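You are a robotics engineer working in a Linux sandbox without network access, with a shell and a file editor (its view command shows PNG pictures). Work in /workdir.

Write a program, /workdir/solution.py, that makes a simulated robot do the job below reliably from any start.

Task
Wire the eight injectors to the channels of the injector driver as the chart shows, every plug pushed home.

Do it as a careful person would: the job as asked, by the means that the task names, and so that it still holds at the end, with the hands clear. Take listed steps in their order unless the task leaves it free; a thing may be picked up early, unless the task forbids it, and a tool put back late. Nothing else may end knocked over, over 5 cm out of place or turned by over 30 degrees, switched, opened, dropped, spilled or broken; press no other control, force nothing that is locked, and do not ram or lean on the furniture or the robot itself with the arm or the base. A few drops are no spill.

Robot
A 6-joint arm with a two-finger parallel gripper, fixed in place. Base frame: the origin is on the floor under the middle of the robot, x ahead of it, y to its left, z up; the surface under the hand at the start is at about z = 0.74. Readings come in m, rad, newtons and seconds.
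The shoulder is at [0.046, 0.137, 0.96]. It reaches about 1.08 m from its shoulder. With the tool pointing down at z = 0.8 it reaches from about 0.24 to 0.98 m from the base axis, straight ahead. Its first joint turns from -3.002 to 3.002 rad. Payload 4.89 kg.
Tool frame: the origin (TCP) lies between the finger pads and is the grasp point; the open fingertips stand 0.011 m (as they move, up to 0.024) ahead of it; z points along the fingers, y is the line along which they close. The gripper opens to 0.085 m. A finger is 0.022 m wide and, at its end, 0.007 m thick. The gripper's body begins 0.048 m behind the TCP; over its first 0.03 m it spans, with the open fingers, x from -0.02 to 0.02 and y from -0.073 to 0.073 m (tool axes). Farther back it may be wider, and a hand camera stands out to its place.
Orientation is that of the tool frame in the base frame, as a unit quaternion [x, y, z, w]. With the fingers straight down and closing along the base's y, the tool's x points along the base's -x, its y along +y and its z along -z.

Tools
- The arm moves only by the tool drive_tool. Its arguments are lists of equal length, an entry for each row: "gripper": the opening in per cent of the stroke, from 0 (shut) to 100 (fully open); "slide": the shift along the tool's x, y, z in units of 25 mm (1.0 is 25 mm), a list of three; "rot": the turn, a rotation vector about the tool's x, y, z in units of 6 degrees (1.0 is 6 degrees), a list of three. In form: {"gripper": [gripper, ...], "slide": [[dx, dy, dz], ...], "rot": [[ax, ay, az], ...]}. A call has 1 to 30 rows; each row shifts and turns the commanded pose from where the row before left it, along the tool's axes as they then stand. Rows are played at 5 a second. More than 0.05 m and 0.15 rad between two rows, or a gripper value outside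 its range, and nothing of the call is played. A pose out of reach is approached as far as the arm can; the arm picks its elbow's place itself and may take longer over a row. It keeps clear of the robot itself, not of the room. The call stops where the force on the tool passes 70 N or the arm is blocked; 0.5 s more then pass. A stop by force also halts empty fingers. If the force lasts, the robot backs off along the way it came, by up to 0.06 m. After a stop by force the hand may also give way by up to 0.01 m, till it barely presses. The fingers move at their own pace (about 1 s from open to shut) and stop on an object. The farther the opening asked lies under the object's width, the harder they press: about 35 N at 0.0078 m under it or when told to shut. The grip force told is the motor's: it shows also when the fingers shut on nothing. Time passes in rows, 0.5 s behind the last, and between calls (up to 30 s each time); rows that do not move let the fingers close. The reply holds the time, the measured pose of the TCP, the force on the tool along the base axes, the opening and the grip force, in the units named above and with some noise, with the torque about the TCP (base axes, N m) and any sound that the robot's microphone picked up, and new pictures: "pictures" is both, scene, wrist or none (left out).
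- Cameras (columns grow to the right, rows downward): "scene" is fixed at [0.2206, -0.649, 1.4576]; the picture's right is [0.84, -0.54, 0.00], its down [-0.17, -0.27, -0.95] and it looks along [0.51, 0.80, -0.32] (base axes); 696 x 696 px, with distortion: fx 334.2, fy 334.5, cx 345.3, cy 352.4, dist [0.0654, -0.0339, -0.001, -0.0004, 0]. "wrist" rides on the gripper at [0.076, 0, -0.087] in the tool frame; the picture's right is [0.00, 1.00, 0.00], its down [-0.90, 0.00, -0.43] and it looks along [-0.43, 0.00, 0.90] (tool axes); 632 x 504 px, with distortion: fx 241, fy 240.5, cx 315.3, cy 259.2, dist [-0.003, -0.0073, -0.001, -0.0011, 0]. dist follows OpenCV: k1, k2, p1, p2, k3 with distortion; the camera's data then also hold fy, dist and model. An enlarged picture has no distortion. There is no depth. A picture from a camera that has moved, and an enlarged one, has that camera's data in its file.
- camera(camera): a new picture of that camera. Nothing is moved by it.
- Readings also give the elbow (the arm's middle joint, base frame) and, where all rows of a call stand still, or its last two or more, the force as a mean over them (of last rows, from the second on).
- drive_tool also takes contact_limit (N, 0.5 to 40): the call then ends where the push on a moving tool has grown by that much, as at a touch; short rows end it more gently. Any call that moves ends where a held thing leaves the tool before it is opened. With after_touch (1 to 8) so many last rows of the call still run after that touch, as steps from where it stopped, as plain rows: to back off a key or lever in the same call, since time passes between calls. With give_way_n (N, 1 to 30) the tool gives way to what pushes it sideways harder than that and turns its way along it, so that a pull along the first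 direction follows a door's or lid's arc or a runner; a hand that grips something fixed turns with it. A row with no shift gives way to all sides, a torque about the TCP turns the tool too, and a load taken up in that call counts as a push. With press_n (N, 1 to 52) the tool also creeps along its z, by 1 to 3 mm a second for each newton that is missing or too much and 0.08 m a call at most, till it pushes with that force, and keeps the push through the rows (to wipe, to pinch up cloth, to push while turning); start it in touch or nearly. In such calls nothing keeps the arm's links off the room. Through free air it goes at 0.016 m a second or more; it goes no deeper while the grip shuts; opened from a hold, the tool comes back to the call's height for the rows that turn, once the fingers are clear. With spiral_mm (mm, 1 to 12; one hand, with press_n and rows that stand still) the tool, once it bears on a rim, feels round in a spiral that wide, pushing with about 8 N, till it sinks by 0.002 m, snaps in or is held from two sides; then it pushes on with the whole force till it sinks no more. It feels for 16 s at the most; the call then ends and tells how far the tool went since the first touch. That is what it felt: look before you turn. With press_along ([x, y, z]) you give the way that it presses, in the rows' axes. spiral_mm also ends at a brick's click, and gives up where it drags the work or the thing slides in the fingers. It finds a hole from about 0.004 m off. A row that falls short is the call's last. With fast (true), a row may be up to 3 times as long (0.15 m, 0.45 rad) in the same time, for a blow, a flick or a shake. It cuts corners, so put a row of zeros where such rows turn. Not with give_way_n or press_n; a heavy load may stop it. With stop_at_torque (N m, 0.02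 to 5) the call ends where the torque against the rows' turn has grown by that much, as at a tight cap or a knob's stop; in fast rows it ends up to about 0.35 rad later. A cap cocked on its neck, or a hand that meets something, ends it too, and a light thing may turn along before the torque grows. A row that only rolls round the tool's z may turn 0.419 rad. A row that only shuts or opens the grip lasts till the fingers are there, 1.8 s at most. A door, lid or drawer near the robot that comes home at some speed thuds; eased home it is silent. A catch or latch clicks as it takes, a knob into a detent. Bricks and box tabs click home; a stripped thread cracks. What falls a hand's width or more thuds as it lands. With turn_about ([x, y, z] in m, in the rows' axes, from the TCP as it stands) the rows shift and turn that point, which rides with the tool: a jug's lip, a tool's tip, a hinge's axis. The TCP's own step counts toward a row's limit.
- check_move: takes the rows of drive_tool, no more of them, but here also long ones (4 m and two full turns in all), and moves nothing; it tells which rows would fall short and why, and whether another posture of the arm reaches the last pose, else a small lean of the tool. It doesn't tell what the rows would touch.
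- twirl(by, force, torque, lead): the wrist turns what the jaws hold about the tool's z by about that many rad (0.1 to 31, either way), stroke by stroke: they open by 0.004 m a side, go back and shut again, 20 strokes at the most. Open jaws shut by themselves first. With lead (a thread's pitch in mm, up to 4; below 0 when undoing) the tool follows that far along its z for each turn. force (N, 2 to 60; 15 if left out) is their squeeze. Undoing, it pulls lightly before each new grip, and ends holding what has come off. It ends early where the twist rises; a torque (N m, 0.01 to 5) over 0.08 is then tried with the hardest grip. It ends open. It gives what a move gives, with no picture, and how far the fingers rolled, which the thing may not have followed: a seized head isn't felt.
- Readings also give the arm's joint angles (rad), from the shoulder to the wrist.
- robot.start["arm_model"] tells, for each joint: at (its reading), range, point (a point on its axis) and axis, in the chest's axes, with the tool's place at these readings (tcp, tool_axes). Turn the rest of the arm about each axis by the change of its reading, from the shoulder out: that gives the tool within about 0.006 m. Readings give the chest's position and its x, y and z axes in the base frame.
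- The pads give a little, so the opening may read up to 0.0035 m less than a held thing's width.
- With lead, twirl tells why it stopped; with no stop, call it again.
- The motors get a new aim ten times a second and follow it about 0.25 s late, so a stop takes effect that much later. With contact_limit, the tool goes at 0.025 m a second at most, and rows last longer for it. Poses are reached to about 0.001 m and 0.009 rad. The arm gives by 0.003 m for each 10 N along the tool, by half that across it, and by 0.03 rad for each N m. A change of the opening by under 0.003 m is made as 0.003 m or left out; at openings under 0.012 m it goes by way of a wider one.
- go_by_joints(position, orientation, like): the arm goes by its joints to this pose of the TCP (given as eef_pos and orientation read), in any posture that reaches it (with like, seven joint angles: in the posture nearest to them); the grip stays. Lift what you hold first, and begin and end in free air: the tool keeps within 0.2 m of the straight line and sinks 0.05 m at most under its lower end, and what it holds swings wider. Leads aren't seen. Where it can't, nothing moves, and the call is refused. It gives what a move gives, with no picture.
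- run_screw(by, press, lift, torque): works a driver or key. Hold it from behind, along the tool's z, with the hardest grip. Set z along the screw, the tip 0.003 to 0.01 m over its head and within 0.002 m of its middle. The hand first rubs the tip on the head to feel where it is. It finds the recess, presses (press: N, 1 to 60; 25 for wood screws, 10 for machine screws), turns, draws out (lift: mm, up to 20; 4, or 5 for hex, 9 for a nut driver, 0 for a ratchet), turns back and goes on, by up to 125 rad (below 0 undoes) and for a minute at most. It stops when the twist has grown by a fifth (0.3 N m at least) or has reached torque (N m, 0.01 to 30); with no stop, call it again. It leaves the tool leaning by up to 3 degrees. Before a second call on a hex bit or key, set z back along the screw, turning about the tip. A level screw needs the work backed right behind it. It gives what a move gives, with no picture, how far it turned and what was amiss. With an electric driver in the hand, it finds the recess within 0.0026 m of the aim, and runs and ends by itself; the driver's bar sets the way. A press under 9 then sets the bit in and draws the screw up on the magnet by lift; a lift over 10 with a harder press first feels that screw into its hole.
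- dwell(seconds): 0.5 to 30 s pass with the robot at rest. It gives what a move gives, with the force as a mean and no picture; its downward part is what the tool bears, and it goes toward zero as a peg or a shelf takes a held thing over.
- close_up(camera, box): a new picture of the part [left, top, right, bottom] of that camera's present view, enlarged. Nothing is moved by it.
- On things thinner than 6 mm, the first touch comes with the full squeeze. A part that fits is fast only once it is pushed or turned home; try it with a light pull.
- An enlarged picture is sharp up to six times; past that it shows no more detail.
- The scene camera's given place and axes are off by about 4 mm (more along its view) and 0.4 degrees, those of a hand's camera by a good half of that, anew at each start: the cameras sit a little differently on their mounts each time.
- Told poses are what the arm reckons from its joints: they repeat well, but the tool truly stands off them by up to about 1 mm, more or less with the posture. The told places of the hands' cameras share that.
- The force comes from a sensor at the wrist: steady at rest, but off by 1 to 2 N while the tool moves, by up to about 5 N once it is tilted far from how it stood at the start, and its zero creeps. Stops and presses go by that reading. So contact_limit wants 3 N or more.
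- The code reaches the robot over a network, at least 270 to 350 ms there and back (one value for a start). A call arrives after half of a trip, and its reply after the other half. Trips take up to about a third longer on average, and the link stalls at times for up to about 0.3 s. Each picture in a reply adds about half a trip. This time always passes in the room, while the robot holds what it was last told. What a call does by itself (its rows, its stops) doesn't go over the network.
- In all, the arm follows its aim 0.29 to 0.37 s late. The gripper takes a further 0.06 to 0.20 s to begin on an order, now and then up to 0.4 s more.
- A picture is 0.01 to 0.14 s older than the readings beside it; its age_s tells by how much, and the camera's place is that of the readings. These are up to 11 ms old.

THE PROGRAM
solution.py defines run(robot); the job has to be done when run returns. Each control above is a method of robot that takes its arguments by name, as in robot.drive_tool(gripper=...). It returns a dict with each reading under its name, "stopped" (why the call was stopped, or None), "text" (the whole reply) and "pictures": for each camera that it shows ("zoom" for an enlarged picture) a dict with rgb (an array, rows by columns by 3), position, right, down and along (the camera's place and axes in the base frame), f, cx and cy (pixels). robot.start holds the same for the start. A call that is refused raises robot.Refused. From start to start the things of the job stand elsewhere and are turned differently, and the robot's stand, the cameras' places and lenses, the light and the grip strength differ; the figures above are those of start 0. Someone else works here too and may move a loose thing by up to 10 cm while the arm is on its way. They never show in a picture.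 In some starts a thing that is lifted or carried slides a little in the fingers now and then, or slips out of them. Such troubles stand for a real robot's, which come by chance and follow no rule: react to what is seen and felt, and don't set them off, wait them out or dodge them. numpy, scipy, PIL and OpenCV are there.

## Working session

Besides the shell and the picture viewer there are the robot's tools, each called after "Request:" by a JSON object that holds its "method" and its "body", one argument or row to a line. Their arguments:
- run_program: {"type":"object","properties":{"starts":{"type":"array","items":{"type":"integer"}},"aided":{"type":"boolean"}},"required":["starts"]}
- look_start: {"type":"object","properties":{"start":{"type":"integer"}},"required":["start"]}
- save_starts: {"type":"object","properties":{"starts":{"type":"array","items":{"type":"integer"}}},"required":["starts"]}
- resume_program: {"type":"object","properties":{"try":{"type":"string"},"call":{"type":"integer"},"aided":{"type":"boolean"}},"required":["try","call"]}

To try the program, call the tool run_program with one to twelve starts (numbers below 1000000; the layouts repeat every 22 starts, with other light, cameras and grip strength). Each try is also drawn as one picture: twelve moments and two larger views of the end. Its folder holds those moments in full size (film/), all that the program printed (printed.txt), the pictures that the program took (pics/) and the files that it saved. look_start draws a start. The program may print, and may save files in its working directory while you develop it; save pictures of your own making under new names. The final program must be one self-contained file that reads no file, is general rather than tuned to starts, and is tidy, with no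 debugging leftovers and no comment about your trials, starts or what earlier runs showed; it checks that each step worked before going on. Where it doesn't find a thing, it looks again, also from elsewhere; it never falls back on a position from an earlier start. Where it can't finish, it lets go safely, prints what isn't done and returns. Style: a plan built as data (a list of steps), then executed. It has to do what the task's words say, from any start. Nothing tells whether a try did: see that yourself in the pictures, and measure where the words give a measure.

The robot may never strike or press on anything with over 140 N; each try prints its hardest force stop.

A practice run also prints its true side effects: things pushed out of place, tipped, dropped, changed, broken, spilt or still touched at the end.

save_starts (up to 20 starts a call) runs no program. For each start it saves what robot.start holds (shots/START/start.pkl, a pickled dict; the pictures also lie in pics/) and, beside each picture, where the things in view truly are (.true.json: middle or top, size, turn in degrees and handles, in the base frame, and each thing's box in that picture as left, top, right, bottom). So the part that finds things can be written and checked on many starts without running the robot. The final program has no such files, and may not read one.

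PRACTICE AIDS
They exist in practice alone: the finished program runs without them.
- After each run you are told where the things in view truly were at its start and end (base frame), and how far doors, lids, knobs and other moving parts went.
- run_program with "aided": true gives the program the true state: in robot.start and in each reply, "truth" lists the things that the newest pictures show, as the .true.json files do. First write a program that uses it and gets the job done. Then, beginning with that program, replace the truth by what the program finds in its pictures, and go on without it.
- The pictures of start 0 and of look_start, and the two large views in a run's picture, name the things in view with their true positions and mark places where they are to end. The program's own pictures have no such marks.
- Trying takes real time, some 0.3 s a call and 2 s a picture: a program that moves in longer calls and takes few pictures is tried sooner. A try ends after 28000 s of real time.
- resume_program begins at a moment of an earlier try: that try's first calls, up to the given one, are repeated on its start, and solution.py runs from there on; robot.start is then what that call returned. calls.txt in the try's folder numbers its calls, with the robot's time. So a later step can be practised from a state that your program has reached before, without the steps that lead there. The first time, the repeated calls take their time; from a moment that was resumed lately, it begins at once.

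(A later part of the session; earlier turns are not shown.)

Request:
{"method": "run_program", "body": {
  "starts": [199,204,208,213,214,215,216,217,218,219]
}}

```text
start 199: the program ran to its end; ended at 1090 s after 521 calls; force stops 0; side effects: none; picture: runs/046_start199/film.png
truly, at the start (base frame, m): red injector lead middle [0.274, 0.429, 0.743]; red pin plug middle [0.331, 0.331, 0.746], turned -139.0 degrees; red flat plug middle [0.361, 0.361, 0.746], turned -139.0 degrees; blue injector lead middle [0.255, 0.585, 0.743]; blue pin plug middle [0.338, 0.507, 0.746], turned -123.0 degrees; blue flat plug middle [0.358, 0.544, 0.746], turned -123.0 degrees; yellow injector lead middle [0.324, 0.681, 0.744]; yellow pin plug middle [0.379, 0.58, 0.746], turned -142.0 degrees; yellow flat plug middle [0.408, 0.611, 0.746], turned -141.0 degrees; green injector lead middle [0.374, 0.708, 0.744]; green pin plug middle [0.457, 0.633, 0.746], turned -124.0 degrees; green flat plug middle [0.477, 0.665, 0.746], turned -122.0 degrees; white injector lead middle [0.673, 0.021, 0.743]; white pin plug middle [0.595, 0.104, 0.746], turned 33.0 degrees; white flat plug middle [0.632, 0.124, 0.746], turned 33.0 degrees; orange injector lead middle [0.767, 0.059, 0.743]
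truly, at the end (base frame, m): red injector lead middle [0.471, 0.317, 0.856]; red pin plug middle [0.509, 0.344, 0.77], turned -45.0 degrees; red flat plug middle [0.538, 0.437, 0.886], turned -45.0 degrees; blue injector lead middle [0.52, 0.276, 0.837]; blue pin plug middle [0.477, 0.376, 0.77], turned -45.0 degrees; blue flat plug middle [0.668, 0.308, 0.886], turned -45.0 degrees; yellow injector lead middle [0.356, 0.432, 0.829]; yellow pin plug middle [0.411, 0.441, 0.77], turned -45.0 degrees; yellow flat plug middle [0.473, 0.503, 0.886], turned -45.0 degrees; green injector lead middle [0.419, 0.365, 0.849]; green pin plug middle [0.444, 0.409, 0.77], turned -45.0 degrees; green flat plug middle [0.505, 0.47, 0.886], turned -45.0 degrees; white injector lead middle [0.51, 0.279, 0.841]; white pin plug middle [0.542, 0.311, 0.77], turned -45.0 degrees; white flat plug middle [0.571, 0.405, 0.886], turned -45.0 degrees; orange injector lead middle [0.528, 0.256, 0.846]
Setback while trying to plug a lead into channel A: the arm did not arrive: stopped in row 6: the held thing left the tool; the commanded pose is now the measured one
All eight injectors are wired as the chart shows.

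start 204: the program ran to its end; ended at 973 s after 455 calls; force stops 0; side effects: none; picture: runs/046_start204/film.png
truly, at the start (base frame, m): red injector lead middle [0.226, 0.431, 0.743]; red pin plug middle [0.335, 0.399, 0.746], turned -96.0 degrees; red flat plug middle [0.336, 0.441, 0.746], turned -96.0 degrees; blue injector lead middle [0.272, 0.666, 0.743]; blue pin plug middle [0.339, 0.574, 0.746], turned -133.0 degrees; blue flat plug middle [0.366, 0.607, 0.746], turned -133.0 degrees; yellow injector lead middle [0.359, 0.7, 0.743]; yellow pin plug middle [0.426, 0.608, 0.746], turned -133.0 degrees; yellow flat plug middle [0.453, 0.641, 0.746], turned -133.0 degrees; green injector lead middle [0.413, 0.795, 0.743]; green pin plug middle [0.476, 0.701, 0.746], turned -135.0 degrees; green flat plug middle [0.504, 0.732, 0.746], turned -135.0 degrees; white injector lead middle [0.693, 0.16, 0.743]; white pin plug middle [0.604, 0.213, 0.746], turned 67.0 degrees; white flat plug middle [0.623, 0.25, 0.746], turned 66.0 degrees; orange injector lead middle [0.795, 0.15, 0.743]
truly, at the end (base frame, m): red injector lead middle [0.523, 0.345, 0.839]; red pin plug middle [0.544, 0.379, 0.77], turned -45.0 degrees; red flat plug middle [0.573, 0.473, 0.886], turned -45.0 degrees; blue injector lead middle [0.556, 0.312, 0.836]; blue pin plug middle [0.512, 0.411, 0.77], turned -45.0 degrees; blue flat plug middle [0.704, 0.343, 0.886], turned -45.0 degrees; yellow injector lead middle [0.451, 0.404, 0.852]; yellow pin plug middle [0.479, 0.444, 0.77], turned -45.0 degrees; yellow flat plug middle [0.541, 0.506, 0.886], turned -45.0 degrees; green injector lead middle [0.393, 0.463, 0.831]; green pin plug middle [0.447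, 0.477, 0.77], turned -45.0 degrees; green flat plug middle [0.508, 0.538, 0.886], turned -45.0 degrees; white injector lead middle [0.54, 0.328, 0.829]; white pin plug middle [0.609, 0.314, 0.77], turned -45.0 degrees; white flat plug middle [0.638, 0.408, 0.886], turned -45.0 degrees; orange injector lead middle [0.553, 0.311, 0.837]
All eight injectors are wired as the chart shows.

start 208: the program ran to its end; ended at 939 s after 454 calls; force stops 0; side effects: none; picture: runs/046_start208/film.png
truly, at the start (base frame, m): red injector lead middle [0.555, -0.06, 0.744]; red pin plug middle [0.46, -0.109, 0.746], turned 116.0 degrees; red flat plug middle [0.481, -0.145, 0.746], turned 116.0 degrees; blue injector lead middle [0.582, 0.035, 0.743]; blue pin plug middle [0.494, -0.036, 0.746], turned 140.0 degrees; blue flat plug middle [0.528, -0.061, 0.746], turned 140.0 degrees; yellow injector lead middle [0.733, -0.02, 0.743]; yellow pin plug middle [0.68, -0.121, 0.746], turned 163.0 degrees; yellow flat plug middle [0.721, -0.13, 0.746], turned 163.0 degrees; green injector lead middle [0.746, -0.253, 0.743]; green pin plug middle [0.712, -0.361, 0.746], turned 173.0 degrees; green flat plug middle [0.754, -0.363, 0.746], turned 173.0 degrees; white injector lead middle [0.173, -0.413, 0.743]; white pin plug middle [0.209, -0.306, 0.746], turned -29.0 degrees; white flat plug middle [0.244, -0.329, 0.746], turned -29.0 degrees; orange injector lead middle [0.15, -0.524, 0.743]
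truly, at the end (base frame, m): red injector lead middle [0.413, -0.239, 0.842]; red pin plug middle [0.45, -0.262, 0.77], turned -135.0 degrees; red flat plug middle [0.543, -0.291, 0.886], turned -132.0 degrees; blue injector lead middle [0.384, -0.273, 0.839]; blue pin plug middle [0.482, -0.229, 0.77], turned -135.0 degrees; blue flat plug middle [0.414, -0.421, 0.886], turned -135.0 degrees; yellow injector lead middle [0.472, -0.172, 0.852]; yellow pin plug middle [0.515, -0.197, 0.77], turned -135.0 degrees; yellow flat plug middle [0.576, -0.258, 0.886], turned -135.0 degrees; green injector lead middle [0.54, -0.109, 0.827]; green pin plug middle [0.547, -0.164, 0.77], turned -135.0 degrees; green flat plug middle [0.609, -0.225, 0.885], turned -135.0 degrees; white injector lead middle [0.382, -0.273, 0.84]; white pin plug middle [0.417, -0.294, 0.77], turned -135.0 degrees; white flat plug middle [0.511, -0.323, 0.886], turned -134.0 degrees; orange injector lead middle [0.362, -0.279, 0.845]
All eight injectors are wired as the chart shows.

start 213: the program ran to its end; ended at 1248 s after 573 calls; force stops 0; side effects: none; picture: runs/046_start213/film.png
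truly, at the start (base frame, m): red injector lead middle [0.107, 0.617, 0.743]; red pin plug middle [0.103, 0.504, 0.746], turned -170.0 degrees; red flat plug middle [0.144, 0.513, 0.746], turned -172.0 degrees; blue injector lead middle [0.071, 0.631, 0.745]; blue pin plug middle [0.169, 0.575, 0.747], turned -109.0 degrees; blue flat plug middle [0.181, 0.614, 0.747], turned -110.0 degrees; yellow injector lead middle [0.123, 0.752, 0.743]; yellow pin plug middle [0.196, 0.665, 0.746], turned -129.0 degrees; yellow flat plug middle [0.22, 0.7, 0.746], turned -129.0 degrees; green injector lead middle [0.198, 0.821, 0.743]; green pin plug middle [0.273, 0.735, 0.746], turned -128.0 degrees; green flat plug middle [0.297, 0.77, 0.746], turned -128.0 degrees; white injector lead middle [0.549, 0.129, 0.745]; white pin plug middle [0.434, 0.124, 0.747], turned 86.0 degrees; white flat plug middle [0.445, 0.164, 0.747], turned 80.0 degrees; orange injector lead middle [0.531, 0.14, 0.744]
truly, at the end (base frame, m): red injector lead middle [0.336, 0.386, 0.841]; red pin plug middle [0.3, 0.482, 0.77], turned -45.0 degrees; red flat plug middle [0.491, 0.414, 0.887], turned -45.0 degrees; blue injector lead middle [0.292, 0.42, 0.843]; blue pin plug middle [0.332, 0.45, 0.77], turned -45.0 degrees; blue flat plug middle [0.361, 0.544, 0.886], turned -45.0 degrees; yellow injector lead middle [0.244, 0.472, 0.852]; yellow pin plug middle [0.267, 0.515, 0.77], turned -45.0 degrees; yellow flat plug middle [0.329, 0.576, 0.886], turned -45.0 degrees; green injector lead middle [0.184, 0.529, 0.845]; green pin plug middle [0.235, 0.547, 0.77], turned -45.0 degrees; green flat plug middle [0.296, 0.609, 0.887], turned -45.0 degrees; white injector lead middle [0.407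, 0.319, 0.815]; white pin plug middle [0.43, 0.352, 0.77], turned -45.0 degrees; white flat plug middle [0.459, 0.446, 0.886], turned -45.0 degrees; orange injector lead middle [0.458, 0.276, 0.845]
Setback while trying to plug a lead into channel H: the fingers do not get at the orange pin plug
Setback while trying to plug a lead into channel H: the fingers do not get at the orange pin plug
All eight injectors are wired as the chart shows.

start 214: the program ran to its end; ended at 958 s after 450 calls; force stops 0; side effects: none; picture: runs/046_start214/film.png
truly, at the start (base frame, m): red injector lead middle [0.365, 0.341, 0.743]; red pin plug middle [0.398, 0.232, 0.746], turned -153.0 degrees; red flat plug middle [0.434, 0.254, 0.746], turned -153.0 degrees; blue injector lead middle [0.307, 0.387, 0.744]; blue pin plug middle [0.385, 0.306, 0.747], turned -124.0 degrees; blue flat plug middle [0.407, 0.339, 0.747], turned -128.0 degrees; yellow injector lead middle [0.384, 0.491, 0.743]; yellow pin plug middle [0.452, 0.399, 0.746], turned -133.0 degrees; yellow flat plug middle [0.478, 0.432, 0.746], turned -133.0 degrees; green injector lead middle [0.585, 0.616, 0.743]; green pin plug middle [0.6, 0.503, 0.746], turned -162.0 degrees; green flat plug middle [0.639, 0.519, 0.746], turned -162.0 degrees; white injector lead middle [0.812, -0.157, 0.744]; white pin plug middle [0.723, -0.083, 0.746], turned 43.0 degrees; white flat plug middle [0.751, -0.069, 0.747], turned 46.0 degrees; orange injector lead middle [0.817, -0.088, 0.743]
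truly, at the end (base frame, m): red injector lead middle [0.592, 0.136, 0.839]; red pin plug middle [0.547, 0.235, 0.77], turned -45.0 degrees; red flat plug middle [0.739, 0.166, 0.886], turned -45.0 degrees; blue injector lead middle [0.554, 0.169, 0.844]; blue pin plug middle [0.58, 0.202, 0.77], turned -45.0 degrees; blue flat plug middle [0.609, 0.296, 0.886], turned -45.0 degrees; yellow injector lead middle [0.492, 0.224, 0.852]; yellow pin plug middle [0.515, 0.267, 0.77], turned -45.0 degrees; yellow flat plug middle [0.576, 0.329, 0.886], turned -45.0 degrees; green injector lead middle [0.427, 0.291, 0.829]; green pin plug middle [0.482, 0.3, 0.77], turned -45.0 degrees; green flat plug middle [0.544, 0.361, 0.886], turned -45.0 degrees; white injector lead middle [0.584, 0.136, 0.84]; white pin plug middle [0.612, 0.17, 0.77], turned -45.0 degrees; white flat plug middle [0.641, 0.264, 0.886], turned -45.0 degrees; orange injector lead middle [0.6, 0.114, 0.846]
All eight injectors are wired as the chart shows.

start 215: the program ran to its end; ended at 950 s after 462 calls; force stops 0; side effects: none; picture: runs/046_start215/film.png
truly, at the start (base frame, m): red injector lead middle [0.2, 0.499, 0.743]; red pin plug middle [0.261, 0.404, 0.746], turned -137.0 degrees; red flat plug middle [0.29, 0.435, 0.746], turned -137.0 degrees; blue injector lead middle [0.315, 0.457, 0.743]; blue pin plug middle [0.365, 0.356, 0.746], turned -143.0 degrees; blue flat plug middle [0.397, 0.383, 0.746], turned -143.0 degrees; yellow injector lead middle [0.331, 0.628, 0.743]; yellow pin plug middle [0.404, 0.541, 0.746], turned -130.0 degrees; yellow flat plug middle [0.428, 0.575, 0.746], turned -130.0 degrees; green injector lead middle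 [0.416, 0.67, 0.743]; green pin plug middle [0.477, 0.574, 0.746], turned -137.0 degrees; green flat plug middle [0.506, 0.605, 0.746], turned -137.0 degrees; white injector lead middle [0.679, -0.035, 0.743]; white pin plug middle [0.621, 0.063, 0.746], turned 20.0 degrees; white flat plug middle [0.661, 0.074, 0.746], turned 20.0 degrees; orange injector lead middle [0.729, 0.114, 0.743]
truly, at the end (base frame, m): red injector lead middle [0.508, 0.282, 0.858]; red pin plug middle [0.544, 0.308, 0.77], turned -45.0 degrees; red flat plug middle [0.574, 0.402, 0.886], turned -44.0 degrees; blue injector lead middle [0.556, 0.242, 0.838]; blue pin plug middle [0.512, 0.341, 0.77], turned -45.0 degrees; blue flat plug middle [0.704, 0.272, 0.886], turned -45.0 degrees; yellow injector lead middle [0.455, 0.331, 0.852]; yellow pin plug middle [0.479, 0.373, 0.77], turned -45.0 degrees; yellow flat plug middle [0.541, 0.435, 0.886], turned -45.0 degrees; green injector lead middle [0.392, 0.397, 0.83]; green pin plug middle [0.447, 0.406, 0.77], turned -45.0 degrees; green flat plug middle [0.508, 0.467, 0.886], turned -45.0 degrees; white injector lead middle [0.547, 0.242, 0.84]; white pin plug middle [0.577, 0.276, 0.77], turned -45.0 degrees; white flat plug middle [0.606, 0.37, 0.886], turned -45.0 degrees; orange injector lead middle [0.567, 0.219, 0.846]
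All eight injectors are wired as the chart shows.

start 216: the program ran to its end; ended at 973 s after 455 calls; force stops 0; side effects: none; picture: runs/046_start216/film.png
truly, at the start (base frame, m): red injector lead middle [0.325, 0.379, 0.743]; red pin plug middle [0.384, 0.285, 0.746], turned -141.0 degrees; red flat plug middle [0.415, 0.314, 0.746], turned -141.0 degrees; blue injector lead middle [0.252, 0.495, 0.743]; blue pin plug middle [0.341, 0.423, 0.746], turned -118.0 degrees; blue flat plug middle [0.358, 0.462, 0.746], turned -118.0 degrees; yellow injector lead middle [0.348, 0.544, 0.743]; yellow pin plug middle [0.427, 0.463, 0.746], turned -125.0 degrees; yellow flat plug middle [0.449, 0.499, 0.746], turned -125.0 degrees; green injector lead middle [0.411, 0.605, 0.743]; green pin plug middle [0.486, 0.519, 0.746], turned -128.0 degrees; green flat plug middle [0.509, 0.554, 0.746], turned -128.0 degrees; white injector lead middle [0.7, -0.105, 0.743]; white pin plug middle [0.645, -0.005, 0.746], turned 18.0 degrees; white flat plug middle [0.686, 0.005, 0.746], turned 18.0 degrees; orange injector lead middle [0.838, -0.018, 0.743]
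truly, at the end (base frame, m): red injector lead middle [0.517, 0.203, 0.841]; red pin plug middle [0.544, 0.238, 0.77], turned -45.0 degrees; red flat plug middle [0.574, 0.331, 0.886], turned -45.0 degrees; blue injector lead middle [0.555, 0.169, 0.837]; blue pin plug middle [0.512, 0.27, 0.77], turned -45.0 degrees; blue flat plug middle [0.703, 0.202, 0.886], turned -45.0 degrees; yellow injector lead middle [0.451, 0.262, 0.852]; yellow pin plug middle [0.479, 0.303, 0.77], turned -45.0 degrees; yellow flat plug middle [0.541, 0.364, 0.886], turned -45.0 degrees; green injector lead middle [0.397, 0.315, 0.844]; green pin plug middle [0.447, 0.335, 0.77], turned -45.0 degrees; green flat plug middle [0.508, 0.397, 0.886], turned -45.0 degrees; white injector lead middle [0.549, 0.171, 0.84]; white pin plug middle [0.577, 0.205, 0.77], turned -45.0 degrees; white flat plug middle [0.606, 0.299, 0.886], turned -45.0 degrees; orange injector lead middle [0.568, 0.148, 0.846]
All eight injectors are wired as the chart shows.

start 217: the program ran to its end; ended at 991 s after 458 calls; force stops 0; side effects: none; picture: runs/046_start217/film.png
truly, at the start (base frame, m): red injector lead middle [0.345, 0.596, 0.743]; red pin plug middle [0.368, 0.483, 0.746], turned -160.0 degrees; red flat plug middle [0.404, 0.506, 0.746], turned -155.0 degrees; blue injector lead middle [0.447, 0.524, 0.743]; blue pin plug middle [0.457, 0.418, 0.746], turned -161.0 degrees; blue flat plug middle [0.496, 0.434, 0.746], turned -161.0 degrees; yellow injector lead middle [0.38, 0.695, 0.743]; yellow pin plug middle [0.438, 0.596, 0.746], turned -142.0 degrees; yellow flat plug middle [0.459, 0.621, 0.746], turned -139.0 degrees; green injector lead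 middle [0.453, 0.788, 0.743]; green pin plug middle [0.513, 0.691, 0.746], turned -138.0 degrees; green flat plug middle [0.542, 0.722, 0.746], turned -138.0 degrees; white injector lead middle [0.727, 0.014, 0.743]; white pin plug middle [0.643, 0.089, 0.746], turned 37.0 degrees; white flat plug middle [0.678, 0.113, 0.746], turned 37.0 degrees; orange injector lead middle [0.811, 0.085, 0.743]
truly, at the end (base frame, m): red injector lead middle [0.58, 0.367, 0.846]; red pin plug middle [0.615, 0.379, 0.77], turned -45.0 degrees; red flat plug middle [0.644, 0.473, 0.886], turned -45.0 degrees; blue injector lead middle [0.626, 0.315, 0.832]; blue pin plug middle [0.583, 0.411, 0.77], turned -45.0 degrees; blue flat plug middle [0.774, 0.343, 0.887], turned -45.0 degrees; yellow injector lead middle [0.527, 0.4, 0.851]; yellow pin plug middle [0.55, 0.444, 0.77], turned -45.0 degrees; yellow flat plug middle [0.612, 0.505, 0.886], turned -45.0 degrees; green injector lead middle [0.464, 0.463, 0.832]; green pin plug middle [0.518, 0.477, 0.77], turned -45.0 degrees; green flat plug middle [0.579, 0.538, 0.886], turned -45.0 degrees; white injector lead middle [0.638, 0.286, 0.841]; white pin plug middle [0.68, 0.314, 0.77], turned -45.0 degrees; white flat plug middle [0.709, 0.408, 0.886], turned -44.0 degrees; orange injector lead middle [0.625, 0.313, 0.844]
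All eight injectors are wired as the chart shows.

start 218: the program ran to its end; ended at 1134 s after 515 calls; force stops 0; side effects: none; picture: runs/046_start218/film.png
truly, at the start (base frame, m): red injector lead middle [0.318, 0.557, 0.744]; red pin plug middle [0.322, 0.444, 0.746], turned -167.0 degrees; red flat plug middle [0.363, 0.455, 0.746], turned -167.0 degrees; blue injector lead middle [0.285, 0.594, 0.744]; blue pin plug middle [0.385, 0.524, 0.747], turned -118.0 degrees; blue flat plug middle [0.385, 0.572, 0.747], turned -121.0 degrees; yellow injector lead middle [0.377, 0.668, 0.743]; yellow pin plug middle [0.447, 0.578, 0.746], turned -132.0 degrees; yellow flat plug middle [0.472, 0.612, 0.746], turned -132.0 degrees; green injector lead middle [0.509, 0.77, 0.743]; green pin plug middle [0.543, 0.661, 0.746], turned -152.0 degrees; green flat plug middle [0.578, 0.684, 0.746], turned -152.0 degrees; white injector lead middle [0.759, 0.131, 0.743]; white pin plug middle [0.661, 0.189, 0.746], turned 49.0 degrees; white flat plug middle [0.691, 0.218, 0.746], turned 49.0 degrees; orange injector lead middle [0.854, 0.026, 0.743]
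truly, at the end (base frame, m): red injector lead middle [0.451, 0.436, 0.815]; red pin plug middle [0.482, 0.441, 0.77], turned 135.0 degrees; red flat plug middle [0.544, 0.503, 0.886], turned 135.0 degrees; blue injector lead middle [0.483, 0.368, 0.849]; blue pin plug middle [0.515, 0.409, 0.77], turned -45.0 degrees; blue flat plug middle [0.576, 0.47, 0.886], turned -45.0 degrees; yellow injector lead middle [0.537, 0.337, 0.844]; yellow pin plug middle [0.58, 0.344, 0.77], turned -45.0 degrees; yellow flat plug middle [0.609, 0.438, 0.886], turned -45.0 degrees; green injector lead middle [0.592, 0.274, 0.834]; green pin plug middle [0.547, 0.376, 0.77], turned -45.0 degrees; green flat plug middle [0.739, 0.308, 0.885], turned -45.0 degrees; white injector lead middle [0.605, 0.252, 0.845]; white pin plug middle [0.645, 0.279, 0.77], turned -45.0 degrees; white flat plug middle [0.674, 0.373, 0.886], turned -45.0 degrees; orange injector lead middle [0.587, 0.277, 0.839]
All eight injectors are wired as the chart shows.

start 219: the program ran to its end; ended at 927 s after 451 calls; force stops 0; side effects: none; picture: runs/046_start219/film.png
truly, at the start (base frame, m): red injector lead middle [0.33, 0.345, 0.743]; red pin plug middle [0.34, 0.232, 0.746], turned -165.0 degrees; red flat plug middle [0.379, 0.246, 0.746], turned -165.0 degrees; blue injector lead middle [0.379, 0.416, 0.743]; blue pin plug middle [0.432, 0.316, 0.746], turned -142.0 degrees; blue flat plug middle [0.463, 0.344, 0.746], turned -142.0 degrees; yellow injector lead middle [0.421, 0.493, 0.743]; yellow pin plug middle [0.478, 0.395, 0.746], turned -139.0 degrees; yellow flat plug middle [0.508, 0.425, 0.746], turned -139.0 degrees; green injector lead middle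 [0.457, 0.571, 0.743]; green pin plug middle [0.532, 0.485, 0.746], turned -128.0 degrees; green flat plug middle [0.556, 0.52, 0.746], turned -128.0 degrees; white injector lead middle [0.802, -0.15, 0.743]; white pin plug middle [0.727, -0.065, 0.746], turned 31.0 degrees; white flat plug middle [0.764, -0.046, 0.746], turned 31.0 degrees; orange injector lead middle [0.884, -0.107, 0.743]
truly, at the end (base frame, m): red injector lead middle [0.576, 0.141, 0.857]; red pin plug middle [0.615, 0.167, 0.77], turned -45.0 degrees; red flat plug middle [0.644, 0.261, 0.886], turned -44.0 degrees; blue injector lead middle [0.627, 0.1, 0.836]; blue pin plug middle [0.583, 0.199, 0.77], turned -45.0 degrees; blue flat plug middle [0.774, 0.131, 0.886], turned -45.0 degrees; yellow injector lead middle [0.527, 0.189, 0.852]; yellow pin plug middle [0.55, 0.232, 0.77], turned -45.0 degrees; yellow flat plug middle [0.612, 0.293, 0.886], turned -45.0 degrees; green injector lead middle [0.468, 0.243, 0.844]; green pin plug middle [0.517, 0.264, 0.77], turned -45.0 degrees; green flat plug middle [0.579, 0.326, 0.886], turned -45.0 degrees; white injector lead middle [0.615, 0.103, 0.841]; white pin plug middle [0.648, 0.134, 0.77], turned -45.0 degrees; white flat plug middle [0.677, 0.228, 0.886], turned -44.0 degrees; orange injector lead middle [0.635, 0.079, 0.846]
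All eight injectors are wired as the chart shows.
```

```bash
cd /workdir && cmp solution.py dev/final_v45.py && echo same && python3 dev/t_end.py '046_*' 0 6 end046a.png; python3 dev/t_end.py '046_*' 6 10 end046b.png; ls -la pics/end046*; cat dev/t_end.py
```

```text
same
199 2 inspection pictures
204 2 inspection pictures
208 2 inspection pictures
213 2 inspection pictures
214 2 inspection pictures
215 2 inspection pictures
216 2 inspection pictures
217 2 inspection pictures
218 2 inspection pictures
219 2 inspection pictures
-rw-r--r-- 1 agent agent 2079920 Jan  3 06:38 pics/end046a.png
-rw-r--r-- 1 agent agent 1427112 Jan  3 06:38 pics/end046b.png
import glob,sys,cv2,numpy as np
ims=[]
for d in sorted(glob.glob('/workdir/runs/'+sys.argv[1]))[int(sys.argv[2]):int(sys.argv[3])]:
    P=sorted(glob.glob(d+'/pics/*.png')); k=max(i for i,p in enumerate(P) if 'zoom' in p); W=P[k+1:]
    print(d[-3:], len(W), 'inspection pictures')
    row=[cv2.imread(p)[60:360,130:500] for p in (W*2)[:2]]
    im=np.hstack(row); cv2.putText(im,d[-3:],(5,24),0,.8,(0,255,0),2); ims.append(im)
cv2.imwrite('/workdir/pics/'+sys.argv[4],np.vstack([np.hstack(ims[i:i+2]) for i in range(0,len(ims),2)]))
```

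View /workdir/pics/end046a.png

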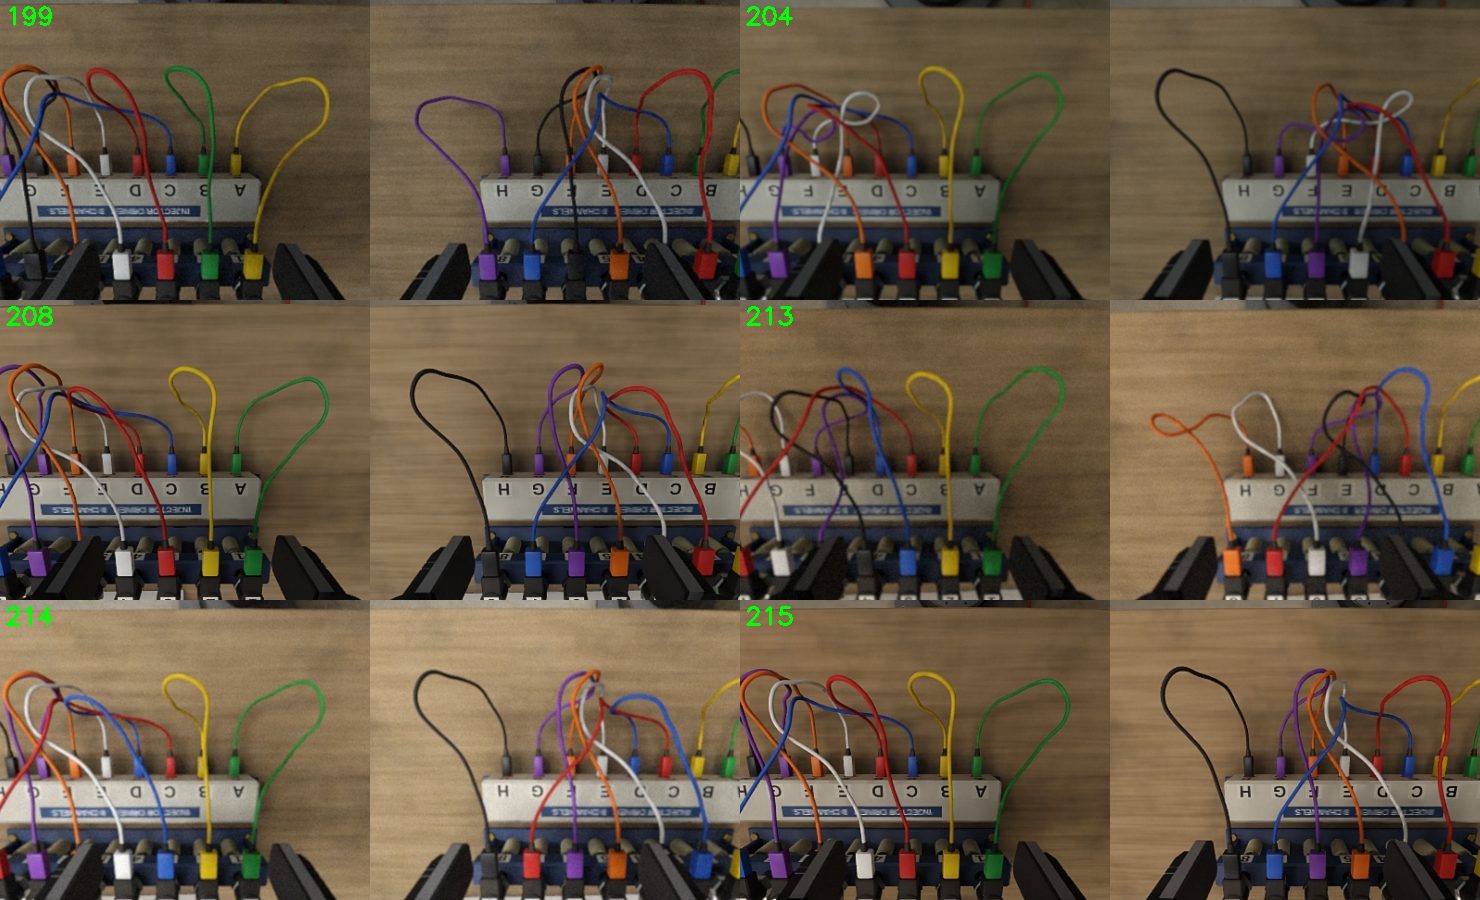

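View /workdir/pics/end046b.png

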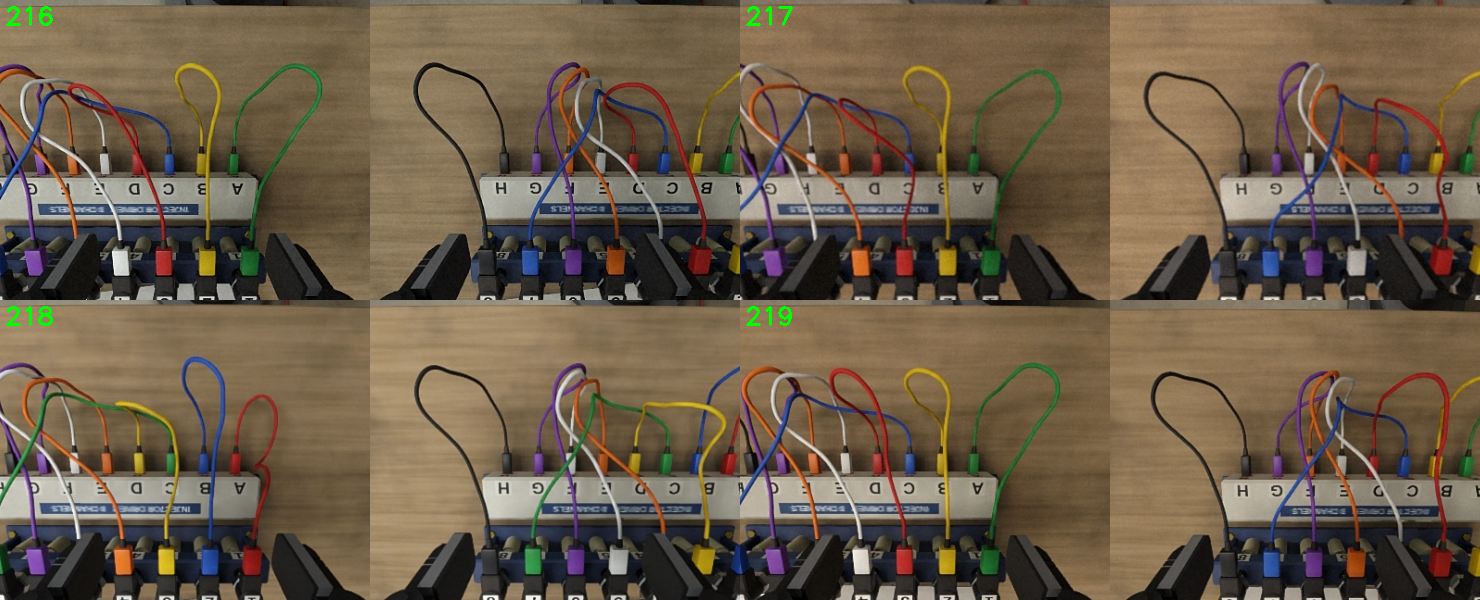

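```bash
cd /workdir && for d in runs/045_* runs/046_*; do echo "== $d"; cat $d/printed.txt | cut -c1-160; done; python3 -m py_compile solution.py && echo compiled; grep -n "open(\|imread\|np.load\|pickle" solution.py
```

```text
== runs/045_start198
Setback while trying to plug that lead into injector 5: the orange flat plug has shifted in the fingers
All eight injectors are wired as the chart shows.
== runs/045_start200
All eight injectors are wired as the chart shows.
== runs/045_start201
Setback while trying to plug that lead into injector 3: the fingers do not get at the red flat plug
All eight injectors are wired as the chart shows.
== runs/045_start202
All eight injectors are wired as the chart shows.
== runs/045_start203
All eight injectors are wired as the chart shows.
== runs/045_start205
All eight injectors are wired as the chart shows.
== runs/045_start206
Setback while trying to plug a lead into channel G: the purple pin plug has shifted in the fingers
Setback while trying to plug a lead into channel H: the fingers do not get at the black flat plug
All eight injectors are wired as the chart shows.
== runs/045_start207
All eight injectors are wired as the chart shows.
== runs/045_start209
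All eight injectors are wired as the chart shows.
== runs/045_start210
Setback while trying to plug a lead into channel E: the arm did not arrive: stopped in row 1: the held thing left the tool; the commanded pose is now the measur
All eight injectors are wired as the chart shows.
== runs/045_start211
Setback while trying to plug that lead into injector 4: the fingers do not get at the orange flat plug
Setback while trying to plug a lead into channel F: the white pin plug stands off its socket
All eight injectors are wired as the chart shows.
== runs/045_start212
Setback while trying to plug a lead into channel F: no free pin plug was found
All eight injectors are wired as the chart shows.
== runs/046_start199
Setback while trying to plug a lead into channel A: the arm did not arrive: stopped in row 6: the held thing left the tool; the commanded pose is now the measur
All eight injectors are wired as the chart shows.
== runs/046_start204
All eight injectors are wired as the chart shows.
== runs/046_start208
All eight injectors are wired as the chart shows.
== runs/046_start213
Setback while trying to plug a lead into channel H: the fingers do not get at the orange pin plug
Setback while trying to plug a lead into channel H: the fingers do not get at the orange pin plug
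All eight injectors are wired as the chart shows.
== runs/046_start214
All eight injectors are wired as the chart shows.
== runs/046_start215
All eight injectors are wired as the chart shows.
== runs/046_start216
All eight injectors are wired as the chart shows.
== runs/046_start217
All eight injectors are wired as the chart shows.
== runs/046_start218
All eight injectors are wired as the chart shows.
== runs/046_start219
All eight injectors are wired as the chart shows.
compiled
```

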